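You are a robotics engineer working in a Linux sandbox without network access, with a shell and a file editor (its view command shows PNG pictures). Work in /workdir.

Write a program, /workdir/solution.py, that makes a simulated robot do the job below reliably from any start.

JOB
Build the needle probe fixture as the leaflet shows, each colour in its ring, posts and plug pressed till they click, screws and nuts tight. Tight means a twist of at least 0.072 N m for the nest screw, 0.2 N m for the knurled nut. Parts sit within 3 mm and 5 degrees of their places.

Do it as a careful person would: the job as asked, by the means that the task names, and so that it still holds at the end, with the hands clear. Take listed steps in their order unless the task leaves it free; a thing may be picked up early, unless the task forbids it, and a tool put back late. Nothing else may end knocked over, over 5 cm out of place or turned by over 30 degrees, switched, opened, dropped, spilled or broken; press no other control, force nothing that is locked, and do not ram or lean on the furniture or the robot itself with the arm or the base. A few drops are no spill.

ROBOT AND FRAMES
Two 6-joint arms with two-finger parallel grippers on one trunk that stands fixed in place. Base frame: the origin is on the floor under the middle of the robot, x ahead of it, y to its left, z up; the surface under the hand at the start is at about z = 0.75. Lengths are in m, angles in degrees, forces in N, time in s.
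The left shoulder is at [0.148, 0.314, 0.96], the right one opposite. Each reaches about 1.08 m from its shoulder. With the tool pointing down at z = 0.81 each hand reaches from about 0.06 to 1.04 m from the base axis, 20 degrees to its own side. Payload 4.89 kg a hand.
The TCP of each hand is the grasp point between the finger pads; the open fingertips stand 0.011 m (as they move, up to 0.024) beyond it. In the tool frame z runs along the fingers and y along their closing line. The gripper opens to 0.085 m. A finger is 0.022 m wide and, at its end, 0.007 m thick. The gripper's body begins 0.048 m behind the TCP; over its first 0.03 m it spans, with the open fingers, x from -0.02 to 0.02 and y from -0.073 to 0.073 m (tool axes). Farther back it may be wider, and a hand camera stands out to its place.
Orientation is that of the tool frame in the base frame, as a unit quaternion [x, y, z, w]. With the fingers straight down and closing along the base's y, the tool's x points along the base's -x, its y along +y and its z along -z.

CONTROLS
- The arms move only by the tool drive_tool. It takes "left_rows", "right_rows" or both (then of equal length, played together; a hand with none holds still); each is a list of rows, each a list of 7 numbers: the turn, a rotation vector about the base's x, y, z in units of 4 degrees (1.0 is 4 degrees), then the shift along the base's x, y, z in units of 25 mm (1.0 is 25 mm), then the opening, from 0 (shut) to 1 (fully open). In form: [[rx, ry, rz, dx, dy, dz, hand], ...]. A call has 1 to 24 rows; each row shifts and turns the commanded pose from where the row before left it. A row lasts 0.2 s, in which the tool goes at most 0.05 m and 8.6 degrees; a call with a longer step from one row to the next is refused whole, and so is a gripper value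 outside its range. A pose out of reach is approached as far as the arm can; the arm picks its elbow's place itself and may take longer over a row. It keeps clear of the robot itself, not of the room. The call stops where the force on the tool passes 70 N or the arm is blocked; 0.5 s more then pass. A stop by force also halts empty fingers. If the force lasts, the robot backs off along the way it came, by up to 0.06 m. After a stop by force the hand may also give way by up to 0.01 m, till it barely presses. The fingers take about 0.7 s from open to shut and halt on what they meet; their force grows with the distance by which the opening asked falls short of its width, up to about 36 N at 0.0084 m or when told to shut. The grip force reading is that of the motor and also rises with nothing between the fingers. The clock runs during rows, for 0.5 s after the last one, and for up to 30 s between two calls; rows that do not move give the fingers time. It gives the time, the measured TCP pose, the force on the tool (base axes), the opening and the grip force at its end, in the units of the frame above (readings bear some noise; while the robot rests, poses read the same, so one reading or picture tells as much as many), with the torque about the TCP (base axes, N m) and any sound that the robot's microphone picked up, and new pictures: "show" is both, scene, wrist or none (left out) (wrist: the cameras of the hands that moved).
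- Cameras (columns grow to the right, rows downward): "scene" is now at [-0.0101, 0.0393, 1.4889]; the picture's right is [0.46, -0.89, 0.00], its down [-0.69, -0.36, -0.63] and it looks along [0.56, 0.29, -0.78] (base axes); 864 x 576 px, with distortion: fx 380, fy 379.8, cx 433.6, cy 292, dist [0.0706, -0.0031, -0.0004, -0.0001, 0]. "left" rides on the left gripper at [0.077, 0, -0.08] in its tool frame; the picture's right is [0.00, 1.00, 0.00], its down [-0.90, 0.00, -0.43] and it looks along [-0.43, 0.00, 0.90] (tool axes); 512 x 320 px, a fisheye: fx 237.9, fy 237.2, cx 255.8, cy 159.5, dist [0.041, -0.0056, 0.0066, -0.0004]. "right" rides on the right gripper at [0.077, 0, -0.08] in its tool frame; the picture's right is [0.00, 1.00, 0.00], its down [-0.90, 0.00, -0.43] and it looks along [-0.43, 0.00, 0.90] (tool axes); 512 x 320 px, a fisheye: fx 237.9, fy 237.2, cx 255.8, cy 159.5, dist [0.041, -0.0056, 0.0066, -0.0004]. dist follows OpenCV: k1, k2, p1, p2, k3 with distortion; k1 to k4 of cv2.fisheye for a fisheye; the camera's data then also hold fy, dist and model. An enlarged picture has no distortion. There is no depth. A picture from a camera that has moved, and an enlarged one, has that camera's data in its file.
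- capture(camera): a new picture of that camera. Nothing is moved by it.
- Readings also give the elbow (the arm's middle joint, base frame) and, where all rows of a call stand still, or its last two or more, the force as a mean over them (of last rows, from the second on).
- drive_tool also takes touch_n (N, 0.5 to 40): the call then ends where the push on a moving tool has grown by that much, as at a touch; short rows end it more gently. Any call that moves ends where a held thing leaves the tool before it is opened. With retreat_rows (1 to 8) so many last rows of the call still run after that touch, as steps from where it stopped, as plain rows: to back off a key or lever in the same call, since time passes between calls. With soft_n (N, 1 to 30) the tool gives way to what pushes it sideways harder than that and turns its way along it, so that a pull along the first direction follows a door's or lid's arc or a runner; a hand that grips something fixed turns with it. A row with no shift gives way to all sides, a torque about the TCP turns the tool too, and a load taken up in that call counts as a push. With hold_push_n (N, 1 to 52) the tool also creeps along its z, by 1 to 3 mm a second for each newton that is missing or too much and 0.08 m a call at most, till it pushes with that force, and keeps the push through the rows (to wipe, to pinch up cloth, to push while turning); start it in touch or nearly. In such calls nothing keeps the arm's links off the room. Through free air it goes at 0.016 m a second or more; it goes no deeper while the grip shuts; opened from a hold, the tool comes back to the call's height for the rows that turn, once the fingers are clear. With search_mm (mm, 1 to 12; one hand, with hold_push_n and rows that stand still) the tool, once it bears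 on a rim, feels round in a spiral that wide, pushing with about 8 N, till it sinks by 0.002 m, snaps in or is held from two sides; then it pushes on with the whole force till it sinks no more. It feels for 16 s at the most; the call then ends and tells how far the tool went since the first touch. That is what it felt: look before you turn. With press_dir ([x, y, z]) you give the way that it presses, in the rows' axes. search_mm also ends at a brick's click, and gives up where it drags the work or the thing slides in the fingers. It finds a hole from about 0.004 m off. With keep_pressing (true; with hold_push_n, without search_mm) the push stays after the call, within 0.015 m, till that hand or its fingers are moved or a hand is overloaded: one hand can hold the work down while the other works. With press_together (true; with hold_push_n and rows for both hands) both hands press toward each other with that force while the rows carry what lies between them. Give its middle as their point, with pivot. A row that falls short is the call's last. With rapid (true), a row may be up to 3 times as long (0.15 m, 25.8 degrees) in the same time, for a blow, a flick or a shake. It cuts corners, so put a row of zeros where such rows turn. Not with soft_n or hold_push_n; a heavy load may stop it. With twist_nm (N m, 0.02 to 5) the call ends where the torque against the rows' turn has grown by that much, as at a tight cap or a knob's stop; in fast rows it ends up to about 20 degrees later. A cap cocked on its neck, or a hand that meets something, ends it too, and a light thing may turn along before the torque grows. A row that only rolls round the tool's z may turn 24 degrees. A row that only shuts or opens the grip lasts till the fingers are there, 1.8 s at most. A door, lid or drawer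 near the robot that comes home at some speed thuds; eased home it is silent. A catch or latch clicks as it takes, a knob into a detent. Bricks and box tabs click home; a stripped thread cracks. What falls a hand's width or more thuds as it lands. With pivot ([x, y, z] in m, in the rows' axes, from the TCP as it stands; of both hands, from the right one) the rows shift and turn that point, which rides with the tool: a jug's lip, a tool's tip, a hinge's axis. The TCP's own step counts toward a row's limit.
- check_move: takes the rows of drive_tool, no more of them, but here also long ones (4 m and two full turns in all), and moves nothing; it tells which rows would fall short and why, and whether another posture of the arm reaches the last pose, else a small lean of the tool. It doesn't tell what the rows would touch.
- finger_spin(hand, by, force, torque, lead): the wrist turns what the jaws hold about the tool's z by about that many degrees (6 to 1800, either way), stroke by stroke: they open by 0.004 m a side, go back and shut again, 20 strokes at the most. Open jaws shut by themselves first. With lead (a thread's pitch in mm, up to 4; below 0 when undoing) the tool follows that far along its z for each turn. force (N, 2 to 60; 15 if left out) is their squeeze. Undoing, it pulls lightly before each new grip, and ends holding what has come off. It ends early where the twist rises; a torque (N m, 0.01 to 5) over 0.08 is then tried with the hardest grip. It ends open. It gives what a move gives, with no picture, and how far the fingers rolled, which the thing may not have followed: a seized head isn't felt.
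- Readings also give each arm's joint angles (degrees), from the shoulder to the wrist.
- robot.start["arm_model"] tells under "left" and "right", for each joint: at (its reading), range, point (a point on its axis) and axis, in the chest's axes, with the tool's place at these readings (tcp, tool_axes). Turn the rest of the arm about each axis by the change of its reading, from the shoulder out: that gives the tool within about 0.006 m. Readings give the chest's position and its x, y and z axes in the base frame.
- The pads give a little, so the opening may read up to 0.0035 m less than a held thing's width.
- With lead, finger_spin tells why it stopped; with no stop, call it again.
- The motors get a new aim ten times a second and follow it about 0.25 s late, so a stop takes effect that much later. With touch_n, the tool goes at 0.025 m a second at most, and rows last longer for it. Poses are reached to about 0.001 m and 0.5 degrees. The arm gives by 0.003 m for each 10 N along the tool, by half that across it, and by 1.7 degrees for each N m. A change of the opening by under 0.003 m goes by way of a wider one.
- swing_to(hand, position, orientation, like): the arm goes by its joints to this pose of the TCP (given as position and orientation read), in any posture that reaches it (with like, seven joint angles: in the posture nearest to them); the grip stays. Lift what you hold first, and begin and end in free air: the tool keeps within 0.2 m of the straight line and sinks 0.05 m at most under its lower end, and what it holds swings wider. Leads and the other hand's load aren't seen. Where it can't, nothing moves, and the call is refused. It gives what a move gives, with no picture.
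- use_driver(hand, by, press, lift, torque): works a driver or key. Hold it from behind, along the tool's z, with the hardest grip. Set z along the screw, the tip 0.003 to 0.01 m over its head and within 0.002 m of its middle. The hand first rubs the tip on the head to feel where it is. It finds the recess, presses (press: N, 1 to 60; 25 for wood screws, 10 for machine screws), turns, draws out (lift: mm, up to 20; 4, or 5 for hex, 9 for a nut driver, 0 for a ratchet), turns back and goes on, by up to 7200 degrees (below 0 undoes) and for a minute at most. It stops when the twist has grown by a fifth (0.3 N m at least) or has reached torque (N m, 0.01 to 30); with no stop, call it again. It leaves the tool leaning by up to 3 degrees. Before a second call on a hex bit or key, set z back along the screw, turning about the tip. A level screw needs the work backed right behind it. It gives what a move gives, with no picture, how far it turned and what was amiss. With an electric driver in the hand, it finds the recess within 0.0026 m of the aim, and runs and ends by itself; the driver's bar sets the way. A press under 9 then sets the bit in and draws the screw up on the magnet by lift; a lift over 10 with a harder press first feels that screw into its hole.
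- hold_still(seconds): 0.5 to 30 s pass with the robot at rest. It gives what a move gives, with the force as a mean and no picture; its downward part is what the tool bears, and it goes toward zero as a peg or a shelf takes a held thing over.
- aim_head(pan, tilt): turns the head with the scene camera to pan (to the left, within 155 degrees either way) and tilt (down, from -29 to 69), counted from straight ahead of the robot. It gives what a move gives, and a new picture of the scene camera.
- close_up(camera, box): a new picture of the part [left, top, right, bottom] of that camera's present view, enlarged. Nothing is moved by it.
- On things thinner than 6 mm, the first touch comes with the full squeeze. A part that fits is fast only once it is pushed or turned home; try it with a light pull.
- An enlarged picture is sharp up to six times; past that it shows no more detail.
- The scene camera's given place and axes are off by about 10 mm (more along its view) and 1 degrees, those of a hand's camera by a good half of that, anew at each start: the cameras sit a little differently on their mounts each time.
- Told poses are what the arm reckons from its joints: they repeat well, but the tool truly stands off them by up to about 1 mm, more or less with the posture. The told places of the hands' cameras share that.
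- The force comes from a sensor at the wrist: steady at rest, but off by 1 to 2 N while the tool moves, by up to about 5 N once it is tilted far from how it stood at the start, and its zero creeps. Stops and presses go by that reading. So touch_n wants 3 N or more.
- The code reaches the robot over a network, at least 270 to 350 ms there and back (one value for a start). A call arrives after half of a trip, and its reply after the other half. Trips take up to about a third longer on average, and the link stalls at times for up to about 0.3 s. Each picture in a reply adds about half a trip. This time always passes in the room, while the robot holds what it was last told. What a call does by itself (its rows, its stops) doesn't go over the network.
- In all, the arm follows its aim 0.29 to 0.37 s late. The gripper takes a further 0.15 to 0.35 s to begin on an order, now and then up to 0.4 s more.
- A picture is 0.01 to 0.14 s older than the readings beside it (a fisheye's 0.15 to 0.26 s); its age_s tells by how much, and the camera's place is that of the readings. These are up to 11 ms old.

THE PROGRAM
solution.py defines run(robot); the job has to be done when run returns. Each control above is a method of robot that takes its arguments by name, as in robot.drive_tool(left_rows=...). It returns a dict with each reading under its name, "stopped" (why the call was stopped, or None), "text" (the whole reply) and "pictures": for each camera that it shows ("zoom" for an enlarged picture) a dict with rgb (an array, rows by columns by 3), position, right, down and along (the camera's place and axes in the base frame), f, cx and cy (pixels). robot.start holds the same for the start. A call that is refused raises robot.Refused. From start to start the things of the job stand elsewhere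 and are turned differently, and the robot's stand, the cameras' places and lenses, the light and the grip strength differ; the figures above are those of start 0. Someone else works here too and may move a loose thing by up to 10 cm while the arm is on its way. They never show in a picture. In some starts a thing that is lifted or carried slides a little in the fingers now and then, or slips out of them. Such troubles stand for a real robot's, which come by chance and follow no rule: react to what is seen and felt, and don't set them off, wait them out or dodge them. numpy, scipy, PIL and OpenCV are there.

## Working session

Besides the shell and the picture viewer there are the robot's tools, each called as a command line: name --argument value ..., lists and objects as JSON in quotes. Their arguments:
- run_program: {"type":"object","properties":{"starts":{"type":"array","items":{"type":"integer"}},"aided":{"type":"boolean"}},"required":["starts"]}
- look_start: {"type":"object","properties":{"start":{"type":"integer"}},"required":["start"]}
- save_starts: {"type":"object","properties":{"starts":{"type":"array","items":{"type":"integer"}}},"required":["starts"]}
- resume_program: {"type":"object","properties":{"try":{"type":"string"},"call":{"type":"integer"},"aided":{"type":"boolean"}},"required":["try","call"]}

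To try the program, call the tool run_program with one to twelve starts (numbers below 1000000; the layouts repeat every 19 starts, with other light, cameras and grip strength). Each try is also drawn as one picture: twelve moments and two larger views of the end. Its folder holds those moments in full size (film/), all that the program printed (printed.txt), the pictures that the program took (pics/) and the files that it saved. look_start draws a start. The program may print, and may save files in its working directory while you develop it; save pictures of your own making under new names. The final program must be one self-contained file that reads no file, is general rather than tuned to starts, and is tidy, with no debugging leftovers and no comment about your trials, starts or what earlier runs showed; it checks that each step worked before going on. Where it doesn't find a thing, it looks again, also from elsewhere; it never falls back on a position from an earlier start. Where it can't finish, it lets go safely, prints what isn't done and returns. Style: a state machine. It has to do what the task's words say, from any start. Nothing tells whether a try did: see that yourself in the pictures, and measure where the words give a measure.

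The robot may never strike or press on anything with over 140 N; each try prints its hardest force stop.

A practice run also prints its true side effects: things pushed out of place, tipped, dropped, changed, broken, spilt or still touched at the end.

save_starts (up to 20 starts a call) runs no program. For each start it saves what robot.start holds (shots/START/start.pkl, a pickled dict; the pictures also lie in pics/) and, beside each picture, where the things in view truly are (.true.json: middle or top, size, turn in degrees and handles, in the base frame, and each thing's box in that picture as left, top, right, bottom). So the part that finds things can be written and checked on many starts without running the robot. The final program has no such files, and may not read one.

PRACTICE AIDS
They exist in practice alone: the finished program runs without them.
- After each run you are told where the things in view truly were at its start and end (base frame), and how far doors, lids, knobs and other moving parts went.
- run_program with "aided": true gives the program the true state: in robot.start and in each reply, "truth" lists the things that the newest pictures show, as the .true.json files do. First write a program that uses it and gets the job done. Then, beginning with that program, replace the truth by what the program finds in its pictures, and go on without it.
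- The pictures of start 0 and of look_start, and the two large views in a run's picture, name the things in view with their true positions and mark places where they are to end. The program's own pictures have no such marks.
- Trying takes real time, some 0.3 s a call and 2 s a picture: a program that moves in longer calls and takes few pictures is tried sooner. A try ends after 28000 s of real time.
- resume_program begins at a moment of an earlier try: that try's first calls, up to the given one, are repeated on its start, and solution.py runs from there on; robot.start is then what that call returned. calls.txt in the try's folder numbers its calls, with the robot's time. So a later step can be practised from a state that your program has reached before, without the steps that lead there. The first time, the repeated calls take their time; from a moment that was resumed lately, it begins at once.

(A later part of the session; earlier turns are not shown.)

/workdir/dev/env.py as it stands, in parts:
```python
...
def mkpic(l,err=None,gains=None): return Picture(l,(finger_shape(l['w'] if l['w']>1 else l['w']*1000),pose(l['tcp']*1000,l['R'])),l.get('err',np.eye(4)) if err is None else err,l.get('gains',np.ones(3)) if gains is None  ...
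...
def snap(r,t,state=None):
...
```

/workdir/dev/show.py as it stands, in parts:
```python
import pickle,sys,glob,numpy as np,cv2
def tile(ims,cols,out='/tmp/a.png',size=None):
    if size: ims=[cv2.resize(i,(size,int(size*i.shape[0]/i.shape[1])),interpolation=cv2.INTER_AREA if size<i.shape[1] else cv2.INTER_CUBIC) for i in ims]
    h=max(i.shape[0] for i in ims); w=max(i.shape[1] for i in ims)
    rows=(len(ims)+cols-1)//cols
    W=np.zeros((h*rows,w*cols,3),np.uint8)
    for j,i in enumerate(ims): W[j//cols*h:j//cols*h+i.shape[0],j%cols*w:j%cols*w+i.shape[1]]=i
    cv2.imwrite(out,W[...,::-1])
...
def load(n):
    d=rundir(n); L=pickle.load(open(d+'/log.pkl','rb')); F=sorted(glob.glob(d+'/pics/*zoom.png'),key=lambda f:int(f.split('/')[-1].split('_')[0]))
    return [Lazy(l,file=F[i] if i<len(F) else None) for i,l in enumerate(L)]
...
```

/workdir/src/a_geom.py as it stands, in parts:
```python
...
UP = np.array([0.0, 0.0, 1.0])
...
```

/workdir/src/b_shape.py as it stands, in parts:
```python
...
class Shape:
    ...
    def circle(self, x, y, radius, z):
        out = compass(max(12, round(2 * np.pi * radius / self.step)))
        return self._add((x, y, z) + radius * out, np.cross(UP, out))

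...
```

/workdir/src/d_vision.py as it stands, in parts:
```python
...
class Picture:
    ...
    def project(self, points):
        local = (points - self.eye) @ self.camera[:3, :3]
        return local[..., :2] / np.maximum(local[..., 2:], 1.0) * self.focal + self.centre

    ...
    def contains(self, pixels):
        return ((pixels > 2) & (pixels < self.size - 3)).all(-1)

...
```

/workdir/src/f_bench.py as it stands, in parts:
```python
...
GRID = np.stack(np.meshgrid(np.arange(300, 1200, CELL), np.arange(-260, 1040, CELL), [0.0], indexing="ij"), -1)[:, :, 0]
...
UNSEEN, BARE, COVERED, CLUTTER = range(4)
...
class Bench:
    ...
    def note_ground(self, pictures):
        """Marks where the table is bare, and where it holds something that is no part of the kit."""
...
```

```bash
cd /workdir; cat src/d_vision.py
```

```text
# ---------------------------------------------------------------- vision

Sighting = namedtuple("Sighting", "quality pose")
STANDING = (5, 5, 0, 0, 0, 8)
FREE = (10, 10, 10, 15, 15, 15)
FALLEN = (5, 5, 1.5, 8, 8, 10)
STEADY = (1, 0.5, 0.15, 0.5, 1, 0.5)
SUNK = (0.15, 0.5, 5, 0.5, 1, 0.5)
SWUNG = (4, 0.5, 5, 1, 12, 1)
IN_PLACE = (0.4, 0.4, 3, 1, 1, 1)
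EDGE_BINS = 8
CELL = 4.0
WOOD = np.array([1.135, 1.0, 0.845])


def ramp(value, zero, one):
    return np.clip((value - zero) / (one - zero), 0, 1)


def colour_maps(rgb):
    """How well each pixel fits each named colour, from 0 to 1."""
    smooth = cv2.GaussianBlur(rgb.astype(np.float32) / 255, (0, 0), 0.8)
    hue, strength, value = cv2.split(cv2.cvtColor(smooth, cv2.COLOR_RGB2HSV))

    def tint(middle, spread, weak, strong):
        near = ramp(np.abs(wrap(hue - middle)), spread + 6, spread)
        return near * ramp(strength, weak, strong) * ramp(value, 0.12, 0.22)

    warmth = (smooth[..., 0] - smooth[..., 2]) / (value + 0.05)
    steel = ramp(warmth, 0.22, 0.08) * ramp(strength * value, 0.42, 0.32)
    return {"red": tint(357, 14, 0.3, 0.5), "orange": tint(26, 9, 0.48, 0.62),
            "brass": np.maximum(tint(47, 12, 0.38, 0.52), tint(66, 20, 0.14, 0.24)),
            "yellow": tint(53, 9, 0.42, 0.58),
            "green": tint(135, 30, 0.25, 0.4), "blue": tint(220, 15, 0.35, 0.55),
            "black": ramp(value, 0.5, 0.36) * ramp(strength * value, 0.2, 0.12),
            "steel": steel, "pale": steel * ramp(value, 0.3, 0.42),
            "white": np.maximum(steel, ramp(strength, 0.3, 0.18)) * ramp(value, 0.33, 0.46),
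            "wood": tint(42, 20, 0.0, 0.2) * ramp(strength, 0.66, 0.56) * ramp(value, 0.3, 0.4)
                    + ramp(smooth[..., :2].min(2), 0.96, 0.99)}


def white_balance(pictures):
    """Gains for red, green and blue that take out the colour cast; most of what is seen is the table's wood."""
    pixels = np.vstack([picture.rgb[::8, ::8].reshape(-1, 3) for picture in pictures]) + 1.0
    gains = WOOD / np.median(pixels / pixels[:, 1:2], axis=0)
    return np.clip(gains / gains.min(), 1, 1.25)


def edge_strength(across, along):
    """From 0 to 1, given the squared colour slopes across and along a supposed edge."""
    return across / (across + 40.0) * (across / (across + along + 1e-6)) ** 3


class Picture:
    """An enlarged picture from the hand's camera."""

    def __init__(self, data, gripper, mount_error, gains):
        self.rgb = np.asarray(data["rgb"], np.uint8)
        self.size = np.array(self.rgb.shape[1::-1])
        self.focal, self.centre = data["f"], np.array([data["cx"], data["cy"]])
        self.told = told_camera(data)
        self.gripper = gripper
        self.slopes, self.edge_maps = {}, {}
        self.correct(mount_error)
        self.balance(gains)

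    def balance(self, gains):
        self.colours = colour_maps(np.minimum(self.rgb * gains, 255))

    def correct(self, mount_error):
        self.camera = self.told @ mount_error
        self.eye = self.camera[:3, 3]

    def project(self, points):
        local = (points - self.eye) @ self.camera[:3, :3]
        return local[..., :2] / np.maximum(local[..., 2:], 1.0) * self.focal + self.centre

    def scale(self, point):
        """Pixels to the mm."""
        return self.focal / max((point - self.eye) @ self.camera[:3, 2], 50.0)

    def contains(self, pixels):
        return ((pixels > 2) & (pixels < self.size - 3)).all(-1)

    def cells(self, pixels):
        whole = np.clip(np.rint(pixels), 0, self.size - 1).astype(int)
        return whole[..., 1], whole[..., 0]

    def shows(self, points, screens=(), grow=-0.1):
        """Which points are in the picture and behind neither the gripper nor a (shape, pose)."""
        seen = self.contains(self.project(points))
        for shape, frame in (self.gripper, *screens):
            back = inverse(frame)
            seen[seen] = ~shape.hides(apply(back, points[seen]), apply(back, self.eye), grow)
        return seen

    def colour_at(self, name, points, outside=0.0):
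        pixels = self.project(points)
        return np.where(self.contains(pixels), self.colours[name][self.cells(pixels)], outside)

    def slope(self, blur):
        blur = 0.7 * 2 ** (round(2 * np.log2(max(blur / 0.7, 1))) / 2)
        if blur not in self.slopes:
            smooth = cv2.GaussianBlur(self.rgb.astype(np.float32), (0, 0), blur)
            gain = np.hypot(blur, 1.0) / np.hypot(0.7, 1.0) / 8
            self.slopes[blur] = [cv2.Sobel(smooth, -1, dx, 1 - dx, scale=gain) for dx in (1, 0)]
        return self.slopes[blur]

    def edge_map(self, slack):
        """Edge strength by direction, spread over so many pixels."""
        slack = max(1, round(slack))
        if slack not in self.edge_maps:
            dx, dy = self.slope(slack / 3)
            xx, xy, yy = (dx * dx).sum(2), (dx * dy).sum(2), (dy * dy).sum(2)
            disc = cv2.getStructuringElement(cv2.MORPH_ELLIPSE, (2 * slack - 1,) * 2)
            maps = []
            for c, s, _ in compass(2 * EDGE_BINS)[:EDGE_BINS].tolist():
                across = np.maximum(c * c * xx + 2 * c * s * xy + s * s * yy, 0)
                spread = cv2.dilate(edge_strength(across / 3, (xx + yy - across) / 3), disc)
                maps.append(cv2.GaussianBlur(spread, (0, 0), slack / 2))
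            self.edge_maps[slack] = np.array(maps)
        return self.edge_maps[slack]

    def outline(self, shape, frame):
        """The shape's edges as points in the base frame, their pixels and their normals there."""
        points, tangents = shape.outline(apply(inverse(frame), self.eye))
        world = apply(frame, points)
        pixels = self.project(world)
        along = unit(self.project(apply(frame, points + 0.1 * tangents)) - pixels)
        return world, pixels, along[:, ::-1] * (-1, 1)

    def find_edges(self, pixels, normals, doubt):
        """For each pixel, how far along its normal the picture has an edge, and how surely."""
        pitch = max(0.5, doubt / 4)
        offsets = np.arange(-12, 13) * pitch
        grid = (pixels[:, None] + normals[:, None] * offsets[:, None]).astype(np.float32)
        dx, dy = (cv2.remap(part, grid, None, cv2.INTER_LINEAR) for part in self.slope(doubt / 3))
        nx, ny = normals[:, 0, None, None], normals[:, 1, None, None]
        across, along = ((dx * nx + dy * ny) ** 2).sum(2), ((dy * nx - dx * ny) ** 2).sum(2)
        size = np.sqrt(across)
        before, here, after = size[:, :-2], size[:, 1:-1], size[:, 2:]
        peak = (here >= before) & (here > after)
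        bend = np.minimum(before - 2 * here + after, -1e-6)
        offsets = offsets[1:-1] + peak * pitch * (before - after) / (2 * bend)
        sure = peak * edge_strength(across, along)[:, 1:-1] * np.exp(-0.5 * (offsets / doubt) ** 2)
        share = sure ** 2 * here
        return (share * offsets).sum(1) / (share.sum(1) + 1e-9), sure.max(1)

    def match(self, kind, frame, doubt, screens=()):
        """Visible edge points, the ways in which they'd move to the picture's edges, how far, how surely."""
        world, pixels, normals = self.outline(kind.shape, frame)
        seen = self.shows(world, screens)
        if not seen.any():
            return np.zeros((0, 3)), np.zeros((0, 3)), np.zeros(0), np.zeros(0)
        world, pixels, normals = world[seen], pixels[seen], normals[seen]
        offsets, sure = self.find_edges(pixels, normals, max(1.0, doubt * self.scale(kind.centre(frame))))
        inward = -(normals * (pixels - self.centre)).sum(1) / self.focal
        ways = np.c_[normals, inward] @ self.camera[:3, :3].T
        return world, ways, offsets * ((world - self.eye) @ self.camera[:3, 2]) / self.focal, sure


def told_camera(data):
    axes = Rotation.from_matrix(np.c_[data["right"], data["down"], data["along"]]).as_matrix()
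    return pose(1000 * np.asarray(data["position"]), axes)


def fit(pictures, kind, guess, freedom, doubt, screens=(), axes=np.eye(3)):
    """Draws a pose onto the pictures' edges.

    'freedom' is how far the guess may be off along and about the axes; 'doubt' is how far
    from the outline the edges are sought at first.
    """
    centre = kind.centre(guess)
    spread = np.kron(np.eye(2), axes) * np.array(freedom, float)
    change, frame = np.zeros(6), guess
    for reach in np.geomspace(doubt, 0.15, 12):
        normal, pull = np.eye(6), -change
        for picture in pictures:
            world, ways, gaps, sure = picture.match(kind, frame, reach, screens)
            rows = np.c_[ways, np.radians(np.cross(world - kind.centre(frame), ways))] @ spread
            weights = sure * (3000.0 if kind.flat else 500.0) / max(len(sure), 30)
            normal = normal + rows.T @ (rows * weights[:, None])
            pull = pull + rows.T @ (gaps * weights)
        change = change + np.linalg.solve(normal, pull)
        move = spread @ change
        frame = shifted(turned(guess, move[3:], centre), move[:3])
    return frame


def edge_quality(picture, kind, frame, screens=(), share=0.7):
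    """From 0 to 1: how well the picture has the kind's edges at this pose; 'share' of them should be in view."""
    sure = picture.match(kind, frame, 0.3, screens)[3]
    return float(sure.sum() / max(len(sure), share * len(picture.outline(kind.shape, frame)[0])))


def colour_quality(picture, kind, frame, screens):
    """From 0 to 1: how well the picture has the kind's colours at this pose."""
    spots = apply(frame, kind.shape.spots)
    seen = picture.shows(spots, screens)
    fits = np.array([picture.colour_at(name, spot) for name, spot in zip(kind.shape.colours, spots)])
    return float(ramp(fits[seen].sum() / max(seen.sum(), 1), 0.15, 0.7))


def quality(picture, kind, frame, screens=()):
    return edge_quality(picture, kind, frame, screens) * colour_quality(picture, kind, frame, screens)


def coloured_places(picture, kind, attitude, places):
    """The places at which the kind's colours fit in that attitude, and how well."""
    spots = apply(attitude, kind.shape.spots)
    missed = np.zeros(len(places))
    for name, spot in zip(kind.shape.colours, spots):
        missed = missed + 1 - picture.colour_at(name, places + spot, outside=0.5)
        keep = missed < 0.5 * len(spots)
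        places, missed = places[keep], missed[keep]
    return places, 1 - missed / len(spots)


def likely_places(picture, kind, attitude, places):
    """A finer grid round those places at which the kind's main colour is about, and the scale there."""
    anchors = places + apply(attitude, kind.anchor)
    pixels = picture.project(anchors)
    inside = picture.contains(pixels)
    if not inside.any():
        return places[inside], 1.0
    scale = picture.scale(anchors[inside].mean(0))
    window = np.ones((1 + 2 * round((CELL / 2 + min(kind.radius / 6, 12)) * scale),) * 2, np.uint8)
    about = cv2.dilate(picture.colours[kind.shape.colours[0]], window)[picture.cells(pixels)] > 0.5
    parts = round(CELL / kind.grid)
    finer = [(x, y, 0) for x, y in product(((np.arange(parts) + 0.5) / parts - 0.5) * CELL, repeat=2)]
    return (places[inside & about, None] + finer).reshape(-1, 3), scale


def edge_scores(picture, edges, outline, places, count):
    """The mean edge strength at so many of an outline's points, if it is moved by each of the places."""
    world, _, normals = (part[np.linspace(0, len(part) - 1, count).astype(int)] for part in outline)
    bins = np.rint(np.arctan2(normals[:, 1], normals[:, 0]) / np.pi * EDGE_BINS).astype(int) % EDGE_BINS
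    pixels = picture.project(places[:, None] + world)
    return np.where(picture.contains(pixels), edges[(bins, *picture.cells(pixels))], 0.2).mean(1)


def guesses(picture, kind, attitudes, places):
    """Rough sightings from trying each of some equally high attitudes at each place."""
    places, scale = likely_places(picture, kind, attitudes[0], places)
    found = []
    for attitude in attitudes if len(places) else ():
        fitting, colour = coloured_places(picture, kind, attitude, places)
        edges = picture.edge_map(kind.grid * scale * 0.7)
        tiles = np.floor(fitting[:, :2] / max(25, kind.radius)) @ (1, 1000)
        for tile in np.unique(tiles):
            here = np.flatnonzero(tiles == tile)
            middle = fitting[here].mean(0)
            outline = picture.outline(kind.shape, shifted(attitude, middle))
            for count in (14, 70):
                scores = edge_scores(picture, edges, outline, fitting[here] - middle, count) * (0.5 + colour[here])
                here = here[np.argsort(-scores)[:20]]
            found.append(Sighting(scores.max(), shifted(attitude, fitting[here[0]])))
    return found


def best_first(sightings):
    return sorted(sightings, key=lambda sighting: -sighting.quality)


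def detect(picture, kind, places, screens=(), fallen=False):
    """Sightings of a kind that stands, or if fallen also lies, near one of the places; best first."""
    found = []
    for axes in kind.rests * fallen or [np.eye(3)]:
        tried = []
        for guess in best_first(guesses(picture, kind, kind.attitudes(axes), places)):
            spots = apply(guess.pose, kind.shape.spots)
            known = any(np.abs(spots - other).max() < 3 * kind.grid + kind.radius / 10 for other in tried)
            if known or picture.shows(spots, screens).mean() < 0.3:
                continue
            tried.append(spots)
            freedom = FREE if kind.flat else STANDING if tilt_of(guess.pose) < 1 else FALLEN
            found.append(sight(picture, kind, guess.pose, freedom, kind.grid, screens))
            if len(tried) == 4:
                break
    return best_first(found)


def sight(picture, kind, guess, freedom, doubt, screens):
    frame = fit([picture], kind, guess, freedom, doubt, screens)
    return Sighting(quality(picture, kind, frame, screens), frame)


def borrowed(picture, kind, frame, screens):
    """The share of an outline that runs along the edges of the other things."""
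    world, pixels, normals = picture.outline(kind.shape, frame)
    scale, shared = picture.scale(kind.centre(frame)), np.zeros(len(world), bool)
    for screen in screens:
        _, other_pixels, other_normals = picture.outline(*screen)
        gaps = (other_pixels - pixels[:, None]) / scale
        shared |= ((np.linalg.norm(gaps, axis=2) < 2.5) & (np.abs((gaps * normals[:, None]).sum(2)) < 0.7)
                   & (np.abs(normals @ other_normals.T) > 0.95)).any(1)
    return float((shared & picture.shows(world, screens)).mean())


def confirm(pictures, kind, frame, screens):
    """A sighting as judged from all of the pictures that should show it; it counts less if only one does."""
    spots = apply(frame, kind.shape.spots)
    witnesses = [picture for picture in pictures if picture.shows(spots, screens).mean() > 0.6]

    def judged(guess):
        marks = [quality(picture, kind, guess, screens) - borrowed(picture, kind, guess, screens) / 2
                 for picture in witnesses]
        return Sighting(sum(marks) / max(len(marks), 1.4), guess)

    if len(witnesses) < 2:
        return judged(frame)
    level, free = (judged(fit(witnesses, kind, frame, freedom, 2, screens)) for freedom in (STANDING, FREE))
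    return level if tilt_of(level.pose) < 1 and level.quality > free.quality - 0.05 else free


def recognise(picture, kind, frame, screens):
    """The best sighting of a thing that should be about where it was."""
    freedom = FREE if kind.flat else STANDING
    return best_first(sight(picture, kind, shifted(frame, offset), freedom, 1.2 * kind.grid, screens)
                      for offset in (np.zeros(3), *(2.5 * compass(6))))[0]


def find_in_hand(picture, kind, expected, tool):
    """The best sighting of a held part, which may have sunk or swung between the pads."""
    across, pads = tool[:3, 1], apply(tool, (0, 0, 18))
    axes = np.c_[unit(np.cross(across, UP)), across, UP]

    def best(freedom, angles, shifts):
        starts = (shifted(turned(expected, across * angle, pads), axes @ (x, 0, z))
                  for angle, (x, z) in product(angles, shifts))
        frames = (fit([picture], kind, start, freedom, 1.6, axes=axes) for start in starts)
        return best_first(Sighting(edge_quality(picture, kind, frame), frame) for frame in frames)[0]

    found = [best(STEADY, [0], [(0, 0)]),
             best(SUNK, [0], [(0, -z) for z in (2, 5, 8, 11)]),
             best(SWUNG, (0, -12, 12, -24, 24), ((0, 0), (0, -4), (0, -8), (-4, -2), (4, -2)))]
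    DEV.say('    held', *[x for s in found for x in (s.quality, off(inverse(tool) @ s.pose, inverse(tool) @ expected)[[0, 1, 2, 4]])])  #dev
    return found[np.argmax([sighting.quality for sighting in found] - np.array([0, 0.03, 0.09]))]


def grid_around(point, radius, height):
    offsets = np.arange(-radius, radius + 1, CELL)
    return np.array([(point[0] + x, point[1] + y, height) for x, y in product(offsets, offsets)])


def calibrate(pictures, frames, plate_height):
    """The camera's mounting error and the base's pose, from the base as fitted in each picture."""
    marks = BASE.shape.points[::5]
    targets = [picture.project(apply(frame, marks)) for picture, frame in zip(pictures, frames)]

    def unpack(values):
        return (pose(values[:3], turn(values[3:6])),
                pose((values[6], values[7], plate_height - PLATE), yaw=values[8]))

    def misses(values):
        mount_error, base = unpack(values)
        for picture in pictures:
            picture.correct(mount_error)
        return np.concatenate([(picture.project(apply(base, marks)) - target).ravel()
                               for picture, target in zip(pictures, targets)] + [values[3:6]])

    start = np.r_[np.zeros(6), frames[0][:2, 3], yaw_of(frames[0])]
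    result = least_squares(misses, start, loss="soft_l1")
    return (*unpack(result.x), float(np.abs(misses(result.x)).mean()))
```

```bash
cd /workdir; cat dev/env.py dev/devlib.py dev/build.py dev/skip.py dev/spoil.py dev/cap.py dev/ed.py dev/resume.py
```

```text
import sys,glob,time; sys.path.insert(0,'/workdir/dev')
from show import *
for _f in sorted(glob.glob('/workdir/src/[a-z]_*.py')): exec(compile(open(_f).read(),_f,'exec'))
np.set_printoptions(suppress=True,precision=2,linewidth=200)
class DEV:
    tag=''
    quiet=False
    def say(*a,**k): DEV.quiet or print(*[f'{x:.2f}' if isinstance(x,float) else x for x in a])
    def add(**k): pass
def off(a,b): return np.r_[a[:3,3]-b[:3,3],rotvec_of(a[:3,:3]@b[:3,:3].T)]
def mkpic(l,err=None,gains=None): return Picture(l,(finger_shape(l['w'] if l['w']>1 else l['w']*1000),pose(l['tcp']*1000,l['R'])),l.get('err',np.eye(4)) if err is None else err,l.get('gains',np.ones(3)) if gains is None else gains)
KINDS={k.name:k for k in [BASE,BLOCK,NEST,BOARD,BRIDGE,SCREW,SLEEVE,NUT,PLUG,*POSTS.values(),*PROBES.values()]}
def draw(p,items,s=1,screens=(),im=None):
    if im is None: im=cv2.resize(p.rgb,None,fx=s,fy=s,interpolation=cv2.INTER_CUBIC)
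    for k,T,*t in items:
        w,px,n=p.outline(k.shape,T); px=px[p.shows(w,screens)]
        for u in px: cv2.circle(im,tuple((((u+.5)*s-.5)*16).round().astype(int).tolist()),10,(0,255,0),-1,cv2.LINE_AA,4)
        if t and len(px): cv2.putText(im,t[0],tuple((px.max(0)*s).astype(int).tolist()),0,0.45,(255,0,255),1)
    return im
def crop(p,k,T,size=200,screens=(),m=1.5):
    c=p.project(k.centre(T)); h=k.radius*p.scale(k.centre(T))*m; s=size/(2*h)
    M=np.array([[s,0,size/2-s*c[0]],[0,s,size/2-s*c[1]]]); im=cv2.warpAffine(p.rgb,M,(size,size),flags=cv2.INTER_CUBIC)
    w,px,n=p.outline(k.shape,T); px=px[p.shows(w,screens)]
    for u in px: cv2.circle(im,tuple(((M@[*u,1])*16).round().astype(int).tolist()),8,(0,255,0),-1,cv2.LINE_AA,4)
    return im
import zlib
def snap(r,t,state=None):
    "a Builder (without robot) as it stood at that time"
    sn=[s for s in data(r)['snaps'] if state is None or s[1]==state]; s=min(sn,key=lambda s:abs(s[0]-t)); d=pickle.loads(zlib.decompress(s[3]))
    b=Builder.__new__(Builder); b.bench=Bench(); b.arm=Arm.__new__(Arm)
    vars(b).update(d['b']); vars(b.bench).update(d['bench']); vars(b.arm).update(d['arm'])
    ts=b.bench.things=[Thing(KINDS[n],p) for n,p,_ in d['things']]
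    for t,x in zip(ts,d['things']): t.loose=x[2]
    b.thing=None if d['thing'] is None else ts[d['thing']]; b.fitted={n:ts[i] for n,i in d['fitted'].items()}
    b.plan=d['plan'] and Plan(d['plan'][0],Grip(*d['plan'][1]),*d['plan'][2:]); b.t=s[0]
    b.grip=d.get('grip') and Grip(*d['grip']); b.bench.last_seen={KINDS[k]:v for k,v in d.get('seen',{}).items()}
    return b
import pickle, zlib, base64, time, traceback
class Dev:
    def __init__(s): s.log=[]; s.tag=''; s.t=0; s.t0=time.time(); s.c0=time.process_time(); s.f=open('trace.txt','w'); s.n=0; s.truth=None; s.data={}; s.notes=[]
    def say(s,*a,loud=False):
        with np.printoptions(suppress=True,precision=1,linewidth=200):
            line=f"{s.t:.0f} "+' '.join(f'{x:.2f}' if isinstance(x,float) else str(x) for x in a)
        s.f.write(line+'\n'); s.f.flush()
        if loud: s.notes.append(line)
    def reply(s,arm,r):
        s.t=r['time_s']; s.n+=1
        extra=[l for l in r['text'].split('\n') if l and not l.startswith(('left_','right_','chest','head','time_s','left joints','right joints','stops so far'))] if s.n>1 else ''
        y,l=heading(arm.tool)
        s.say('     .',arm.tool[:3,3],f"y{y:.0f} l{np.linalg.norm(l):.0f} w{arm.width:.1f} g{r['left_grasp_force']} F{r['left_contact_force']} M{r['left_moment']}",' '.join(extra).replace('(left hand)','').replace('the force on the tool changed by as much as was asked','TOUCH').replace('the commanded pose','cmd')[:300])
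    def picture(s,arm,r):
        p=r['pictures']['zoom']; s.truth=r.get('truth')
        s.log.append(dict(p,rgb=None,tcp=arm.tool[:3,3]/1000,R=arm.tool[:3,:3],w=arm.width,tag=s.tag,truth=s.truth,err=arm.mount_error,gains=arm.gains,t=s.t,
                          things=[(t.kind.name,t.pose,t.loose) for t in s.bench.things] if hasattr(s,'bench') else []))
        s.say('   pic',len(s.log)-1,s.tag)
    def snap(s,b,state):
        ts=b.bench.things; ix=lambda t: ts.index(t) if t in ts else None
        d=dict(t=s.t,state=state.name,things=[(t.kind.name,t.pose,t.loose) for t in ts],thing=ix(b.thing),fitted={n:ix(t) for n,t in b.fitted.items()},
               plan=b.plan and (b.plan[0],tuple(b.plan[1]),*b.plan[2:]),
               b={k:v for k,v in vars(b).items() if k not in('robot','arm','bench','pictures','thing','fitted','plan','grip')},grip=b.grip and tuple(b.grip),seen={k.name:v for k,v in b.bench.last_seen.items()},
               bench={k:v for k,v in vars(b.bench).items() if k not in('things','last_seen')},
               arm={k:v for k,v in vars(b.arm).items() if k not in('robot','lens')},lens=dict(b.arm.lens,rgb=np.zeros((320,512,0))))
        s.data.setdefault('snaps',[]).append((s.t,state.name,b.number,zlib.compress(pickle.dumps(d))))
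    def add(s,**k): s.log[-1].update(k)
    def spoil(s,b,t): return t
    def dump(s):
        pickle.dump(s.log,open('log.pkl','wb')); pickle.dump(s.data,open('data.pkl','wb'))
        print('\n'.join(s.notes)[-1300:]); print(f'sim {s.t:.0f} real {time.time()-s.t0:.0f} cpu {time.process_time()-s.c0:.0f}')
DEV=Dev()
def off(a,b):
    "pose a relative to b: shift (base axes) and rotvec"
    return np.r_[a[:3,3]-b[:3,3],rotvec_of(a[:3,:3]@b[:3,:3].T)]
KINDS={k.name:k for k in [BASE,BLOCK,NEST,BOARD,BRIDGE,SCREW,SLEEVE,NUT,PLUG,*POSTS.values(),*PROBES.values()]}
def restore(robot,blob):
    d=pickle.loads(zlib.decompress(base64.b64decode(blob)))
    class R: start=dict(robot.start,pictures={'left':d['lens']})
    b=Builder(R); b.robot=b.arm.robot=robot
    vars(b).update(d['b']); vars(b.bench).update(d['bench']); vars(b.arm).update(d['arm'])
    ts=b.bench.things=[Thing(KINDS[n],p) for n,p,_ in d['things']]
    for t,x in zip(ts,d['things']): t.loose=x[2]
    b.thing=None if d['thing'] is None else ts[d['thing']]; b.fitted={n:ts[i] for n,i in d['fitted'].items()}
    b.plan=d['plan'] and Plan(d['plan'][0],Grip(*d['plan'][1]),*d['plan'][2:])
    b.grip=d['grip'] and Grip(*d['grip']); b.bench.last_seen={KINDS[k]:v for k,v in d['seen'].items()}
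    DEV.first=State[d['state']]
    return b
_run=run
def run(robot):
    try: _run(robot)
    except BaseException: DEV.say(traceback.format_exc()[-500:],loud=True)
    finally: DEV.dump()
"""build.py [final] [extra dev files...]"""
import sys,glob,re
src=''.join(open(f).read() for f in sorted(glob.glob('/workdir/src/[a-z]_*.py')))
a=sys.argv[1:]
if a and a[0]=='final': src=''.join(l for l in src.splitlines(True) if not l.rstrip().endswith('#dev')).rstrip()+'\n'
else: src+='\n'+open('/workdir/dev/devlib.py').read()+''.join('\n'+open(f'/workdir/dev/{f}').read() for f in a)
compile(src,'solution.py','exec'); open('/workdir/solution.py','w').write(src); print(len(src.splitlines()),'lines')
def _skip(self):
    self.thing.loose=False; self.fitted[self.number]=self.thing; self.bench.last_seen.pop(self.step.kind,None)
    return State.CHOOSE
Builder.turn_screw=Builder.turn_nut=_skip
def _spoil(b,t,done=set()):
    h=int(b.robot.start['left_position'][0]*1e4)
    if b.aside or b.number in done or (b.number+h)%5: return t
    done.add(b.number); d=2.6*compass(7)[(h+b.number)%7]; DEV.say('spoil',b.step.kind.name,d,loud=True)
    return shifted(t,d)
DEV.spoil=_spoil
_snap=DEV.snap
def _cap(b,state):
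    _snap(b,state)
    if time.time()-DEV.t0>CAP: raise SystemExit('time cap')
DEV.snap=_cap
CAP=1900
import glob
def sub(old,new,count=1):
    hits=[f for f in sorted(glob.glob('/workdir/src/*.py')) if old in open(f).read()]
    assert len(hits)==1,(hits,old[:80]); s=open(hits[0]).read(); assert count==0 or s.count(old)==count,(s.count(old),old[:80])
    open(hits[0],'w').write(s.replace(old,new))
def span(a,b,new):
    hits=[f for f in sorted(glob.glob('/workdir/src/*.py')) if a in open(f).read()]
    assert len(hits)==1,(hits,a); s=open(hits[0]).read(); i=s.index(a); j=s.index(b,i+1)
    open(hits[0],'w').write(s[:i]+new+s[j:])
"""resume.py RUNDIR TIME [STATE] : writes dev/_res.py (add to build.py) and prints the call number"""
import sys,pickle,base64
r=f'/workdir/runs/{sys.argv[1]}'; t=float(sys.argv[2])
sn=[s for s in pickle.load(open(r+'/data.pkl','rb'))['snaps'] if len(sys.argv)<4 or s[1]==sys.argv[3]]
s=min(sn,key=lambda s:abs(s[0]-t))
calls=[l.split() for l in open(r+'/calls.txt')]
c=min(calls,key=lambda c:abs(float(c[1])-s[0]))
print(s[:3],'call',c)
open('/workdir/dev/_res.py','w').write(f"BLOB={base64.b64encode(s[3])!r}\ndef _run(robot):\n    b=restore(robot,BLOB); b.build(); b.finish()\n")
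```

```bash
cd /workdir; ls runs/020_start57; grep -n "sleeve" runs/020_start57/trace.txt | cut -c1-260 | head -70
```

```text
calls.txt
data.pkl
film
film.png
log.pkl
pics
printed.txt
solution.py
trace.txt
42:69   cand sleeve [(0.83, 457, 565, 765, 0), (0.83, 570, 269, 765, 0), (0.52, 457, 564, 765, 0), (0.41, 574, 270, 765, 0), (0.36, 1059, 65, 765, 0), (0.37, 1034, 78, 765, 0), (0.32, 842, 219, 765, 0), (0.32, 839, 295, 765, 0)]
192:287 APPROACH 4 sleeve
195:291    pic 32 APPROACH sleeve
199:295    pic 33 APPROACH sleeve
203:301    pic 34 APPROACH sleeve
205:301 CHOOSE 4 sleeve
206:301 APPROACH 4 sleeve
209:306    pic 35 APPROACH sleeve
211:306 GRASP 4 sleeve
218:320 PLACE 4 sleeve
220:323    pic 36 PLACE sleeve
222:323   in hand sleeve 0.71 [ 0.2  0.2 -0.   0.1  0.6 -0. ]
223:323    pic 37 PLACE sleeve
228:333   seat sleeve -1.00
231:337 CHECK 4 sleeve
233:339    pic 38 CHECK sleeve
234:339   check sleeve 0.76 [-0.1  0.4  0.1 -0.  -0.   0. ]
235:339   fitted sleeve True 0.07
236:339 CHOOSE 4 sleeve
237:339 SEARCH 5 sleeve
239:342    pic 39 SEARCH sleeve
241:347    pic 40 SEARCH sleeve
244:354    pic 41 SEARCH sleeve
246:354   cand sleeve [(0.3, 715, 362, 775, 86), (0.2, 667, 297, 776, 91), (0.19, 686, 294, 777, 90), (0.16, 656, 299, 776, 92), (0.15, 656, 301, 776, 88), (0.12, 667, 393, 780, 101), (0.12, 669, 392, 780, 80)]
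248:382    pic 42 SEARCH sleeve
250:385    pic 43 SEARCH sleeve
252:388    pic 44 SEARCH sleeve
254:392    pic 45 SEARCH sleeve
256:395    pic 46 SEARCH sleeve
258:398    pic 47 SEARCH sleeve
260:402    pic 48 SEARCH sleeve
262:405    pic 49 SEARCH sleeve
263:405   cand sleeve [(0.52, 1071, 519, 760, 90), (0.43, 888, 102, 759, 83), (0.42, 888, 101, 759, 97), (0.26, 904, 908, 761, 85), (0.41, 1082, 107, 758, 83), (0.22, 826, 907, 759, 98), (0.2, 457, -113, 758, 80), (0.23, 807, 919, 758, 94)]
264:405   cand sleeve []
266:441    pic 50 SEARCH sleeve
267:441   cand sleeve [(0.4, 1075, 70, 758, 91), (0.39, 1079, 96, 758, 89)]
268:441   cand sleeve []
270:450    pic 51 SEARCH sleeve
272:453    pic 52 SEARCH sleeve
274:457    pic 53 SEARCH sleeve
276:460    pic 54 SEARCH sleeve
278:464    pic 55 SEARCH sleeve
280:468    pic 56 SEARCH sleeve
282:472    pic 57 SEARCH sleeve
283:472   cand sleeve [(0.5, 816, 752, 762, 86), (0.47, 814, 752, 762, 94), (0.42, 447, -111, 759, 80), (0.39, 453, -111, 758, 80), (0.35, 503, 911, 759, 91), (0.34, 814, 912, 759, 92), (0.34, 816, 912, 759, 88), (0.3, 506, 644, 756, 90)]
285:508    pic 58 SEARCH sleeve
287:514    pic 59 SEARCH sleeve
288:514   cand sleeve [(0.37, 816, 910, 759, 88), (0.37, 814, 910, 759, 92), (0.32, 816, 746, 759, 87), (0.31, 816, 755, 758, 87), (0.29, 909, 910, 753, 88), (0.18, 958, 917, 759, 90)]
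291:544    pic 60 SEARCH sleeve
293:548    pic 61 SEARCH sleeve
296:556    pic 62 SEARCH sleeve
297:556   cand sleeve [(0.07, 381, -139, 756, 99)]
300:575    pic 63 SEARCH sleeve
301:575   cand sleeve [(0.31, 500, 824, 759, 87), (0.31, 498, 824, 759, 93), (0.31, 471, 790, 759, 88), (0.2, 597, 918, 759, 89)]
304:589    pic 64 SEARCH sleeve
306:592    pic 65 SEARCH sleeve
308:596    pic 66 SEARCH sleeve
310:599    pic 67 SEARCH sleeve
312:602    pic 68 SEARCH sleeve
314:606    pic 69 SEARCH sleeve
316:610    pic 70 SEARCH sleeve
317:610   cand sleeve [(0.28, 816, 20, 765, 88), (0.35, 456, 557, 761, 76), (0.33, 936, 86, 767, 99), (0.33, 457, 563, 760, 93), (0.36, 697, 416, 781, 82), (0.32, 462, 564, 761, 90), (0.23, 702, 414, 784, 87), (0.26, 665, 408, 776, 75)]
319:646    pic 71 SEARCH sleeve
321:651    pic 72 SEARCH sleeve
322:651   cand sleeve [(0.37, 888, 102, 760, 83), (0.36, 888, 100, 760, 97), (0.21, 817, -104, 758, 90), (0.19, 817, 16, 757, 88), (0.17, 817, 25, 757, 88), (0.26, 888, 129, 760, 102)]
324:670    pic 73 SEARCH sleeve
326:675    pic 74 SEARCH sleeve
329:682    pic 75 SEARCH sleeve
330:682   cand sleeve [(0.32, 615, 454, 772, 65), (0.25, 613, 454, 772, 116), (0.22, 615, 446, 772, 92), (0.21, 615, 444, 772, 88), (0.09, 491, 450, 769, 81), (0.08, 487, 458, 772, 92), (0.08, 497, 460, 769, 88), (0.05, 494, 451, 770, 83)]
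331:682   cand sleeve []
```

```bash
cd /workdir; sed -n 192,212p runs/020_start57/trace.txt | cut -c1-260; echo; grep -n "board" runs/020_start66/trace.txt | cut -c1-200 | head -12; awk '/APPROACH 3 board/{f=1} f{print; n++} n>24{exit}' runs/020_start66/trace.txt | cut -c1-240
```

```text
287 APPROACH 4 sleeve
287   plan 0.83 aside False tool [456.9 564.8 788.4] -0.00 [ 0. -0.  0.] goal 0.19 [ 0. -0.  0.]
291      . [456.8 564.4 866.6] y-0 l0 w84.8 g0.0 F[-0.7, 0.3, -0.6] M[-0.07, -0.1, 0.03] 
291    pic 32 APPROACH sleeve
291   seen 0.84 [0.5 0.1 0.  0.  0.  0. ]
291   plan 1.49 aside False tool [457.3 564.9 788.4] 60.00 [ 0. -0.  0.] goal 0.19 [ 0. -0.  0.]
295      . [458.  564.8 866.6] y60 l0 w84.8 g0.1 F[-0.5, 0.1, -0.5] M[-0.03, -0.06, 0.01] 
295    pic 33 APPROACH sleeve
295   seen 0.88 [-0.6 -0.1  0.   0.   0.  -0. ]
295   plan 5.41 aside False tool [456.7 564.8 794.4] -0.00 [ 0. -0.  0.] goal 0.19 [ 0. -0.  0.]
301      . [456.3 564.7 866.7] y0 l0 w84.8 g0.0 F[-0.8, 0.2, -0.2] M[-0.05, -0.11, 0.0] 
301    pic 34 APPROACH sleeve
301   seen 0.84 [0.4 0.2 0.  0.  0.  0. ]
301 CHOOSE 4 sleeve
301 APPROACH 4 sleeve
301   plan 0.83 aside False tool [569.8 269.2 788.4] -0.00 [ 0. -0.  0.] goal 0.19 [ 0. -0.  0.]
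306      . [569.2 269.8 866.3] y-0 l0 w84.8 g0.0 F[-0.2, 0.2, -0.9] M[-0.06, -0.03, 0.0] 
306    pic 35 APPROACH sleeve
306   seen 0.88 [-0.4  0.3  0.   0.   0.   0. ]
306 GRASP 4 sleeve
308      . [569.4 270.1 866.5] y15 l0 w84.8 g0.0 F[-0.7, -0.1, -0.3] M[-0.01, -0.11, 0.02] 

37:69   cand board [(0.83, 528, 689, 751, 1), (0.75, 528, 689, 750, 2), (0.73, 528, 689, 751, 1), (0.66, 528, 689, 751, 2)]
150:230 APPROACH 3 board
153:235    pic 26 APPROACH board
157:240    pic 27 APPROACH board
161:246    pic 28 APPROACH board
163:246 CHOOSE 3 board
164:246 SEARCH 3 board
166:249    pic 29 SEARCH board
168:254    pic 30 SEARCH board
171:261    pic 31 SEARCH board
172:261   cand board [(0.81, 527, 689, 751, 0), (0.79, 527, 689, 752, 0), (0.79, 527, 689, 752, 1), (0.72, 528, 689, 751, 0), (0.71, 527, 689, 751, 1), (0.69, 527, 689, 752, 0)]
173:261 found board [527.5 688.7 751.7] 0.27
230 APPROACH 3 board
230   plan 2.35 aside False tool [527.5 689.2 779.2] -26.68 [-0.4 -0.7  0. ] goal 90.02 [ 0. -0.  0.]
235      . [527.7 689.5 866.6] y-27 l1 w85.1 g0.0 F[-0.2, 0.0, -0.1] M[0.01, -0.05, 0.01] 
235    pic 26 APPROACH board
235   seen 0.83 [-0.3 -0.1 -0.4  0.2  0.4  0.1]
235   plan 6.29 aside False tool [527.6 689.4 780.5] -116.59 [10.5 -5.7  0. ] goal 0.02 [-0. 12.  0.]
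240      . [528.4 688.8 868.2] y-116 l12 w85.1 g0.0 F[-0.3, 0.2, 0.5] M[-0.06, -0.06, -0.03] 
240    pic 27 APPROACH board
240   seen 0.81 [ 0.3 -0.4  0.1 -0.1  0.5  0.1]
240   plan 2.32 aside False tool [528.  688.7 779. ] -26.57 [-0.3  0.2  0. ] goal 90.02 [ 0. -0.  0.]
246      . [527.8 688.7 866.7] y-27 l0 w85.1 g0.0 F[-0.4, -0.1, 0.0] M[0.01, -0.07, 0.02] 
246    pic 28 APPROACH board
246   seen 0.84 [-0.4  0.4 -0.3  0.1 -0.5 -0. ]
246 CHOOSE 3 board
246 SEARCH 3 board
249      . [488.3 688.8 956.2] y-0 l12 w85.1 g0.1 F[-0.3, -0.4, 0.1] M[0.07, -0.04, -0.01] 
249    pic 29 SEARCH board
254      . [521.1 650.6 957.3] y80 l12 w85.1 g0.1 F[-0.2, 0.3, 0.4] M[-0.05, -0.03, -0.01] 
254    pic 30 SEARCH board
260      . [520.4 728.5 957.4] y-80 l12 w85.1 g0.0 F[0.1, -0.7, 0.1] M[0.09, 0.0, 0.03] 
261      . [520.3 728.6 957.6] y-80 l12 w85.1 g0.0 F[-0.1, -0.5, 0.1] M[0.07, -0.03, 0.04] 
261    pic 31 SEARCH board
261   cand board [(0.81, 527, 689, 751, 0), (0.79, 527, 689, 752, 0), (0.79, 527, 689, 752, 1), (0.72, 528, 689, 751, 0), (0.71, 527, 689, 751, 1), (0.69, 527, 689, 752, 0)]
261 found board [527.5 688.7 751.7] 0.27
261 CHOOSE 3 board
```

```bash
cd /workdir/dev; cat > g1.py <<'E'
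from env import *
r=sys.argv[1]; L=load(r); ims=[]
for i in map(int,sys.argv[2:]):
    l=L[i]; b=snap(r,l['t']-4,'APPROACH'); p=mkpic(l); g0=b.bench.ground.copy()
    b.thing.pose=l['pose']
    b.bench.note_ground([p])
    for g in (g0,b.bench.ground):
        im=p.rgb.copy(); px=p.project(GRID+UP*b.bench.table)
        for v,c in ((CLUTTER,(255,0,0)),(COVERED,(0,0,255)),(UNSEEN,(0,0,0))):
            for u in px[(g==v)&p.contains(px)]: cv2.circle(im,tuple(u.astype(int).tolist()),3,c,-1)
        ims.append(im)
    ims.append(np.repeat((np.clip(p.colours['wood'],0,1)*255).astype(np.uint8)[...,None],3,2))
cv2.imwrite('/tmp/a.png',np.vstack([np.hstack(ims[k:k+3]) for k in range(0,len(ims),3)])[...,::-1])
E
python3 g1.py 20_57 32 33
```

```text
(no output)
```

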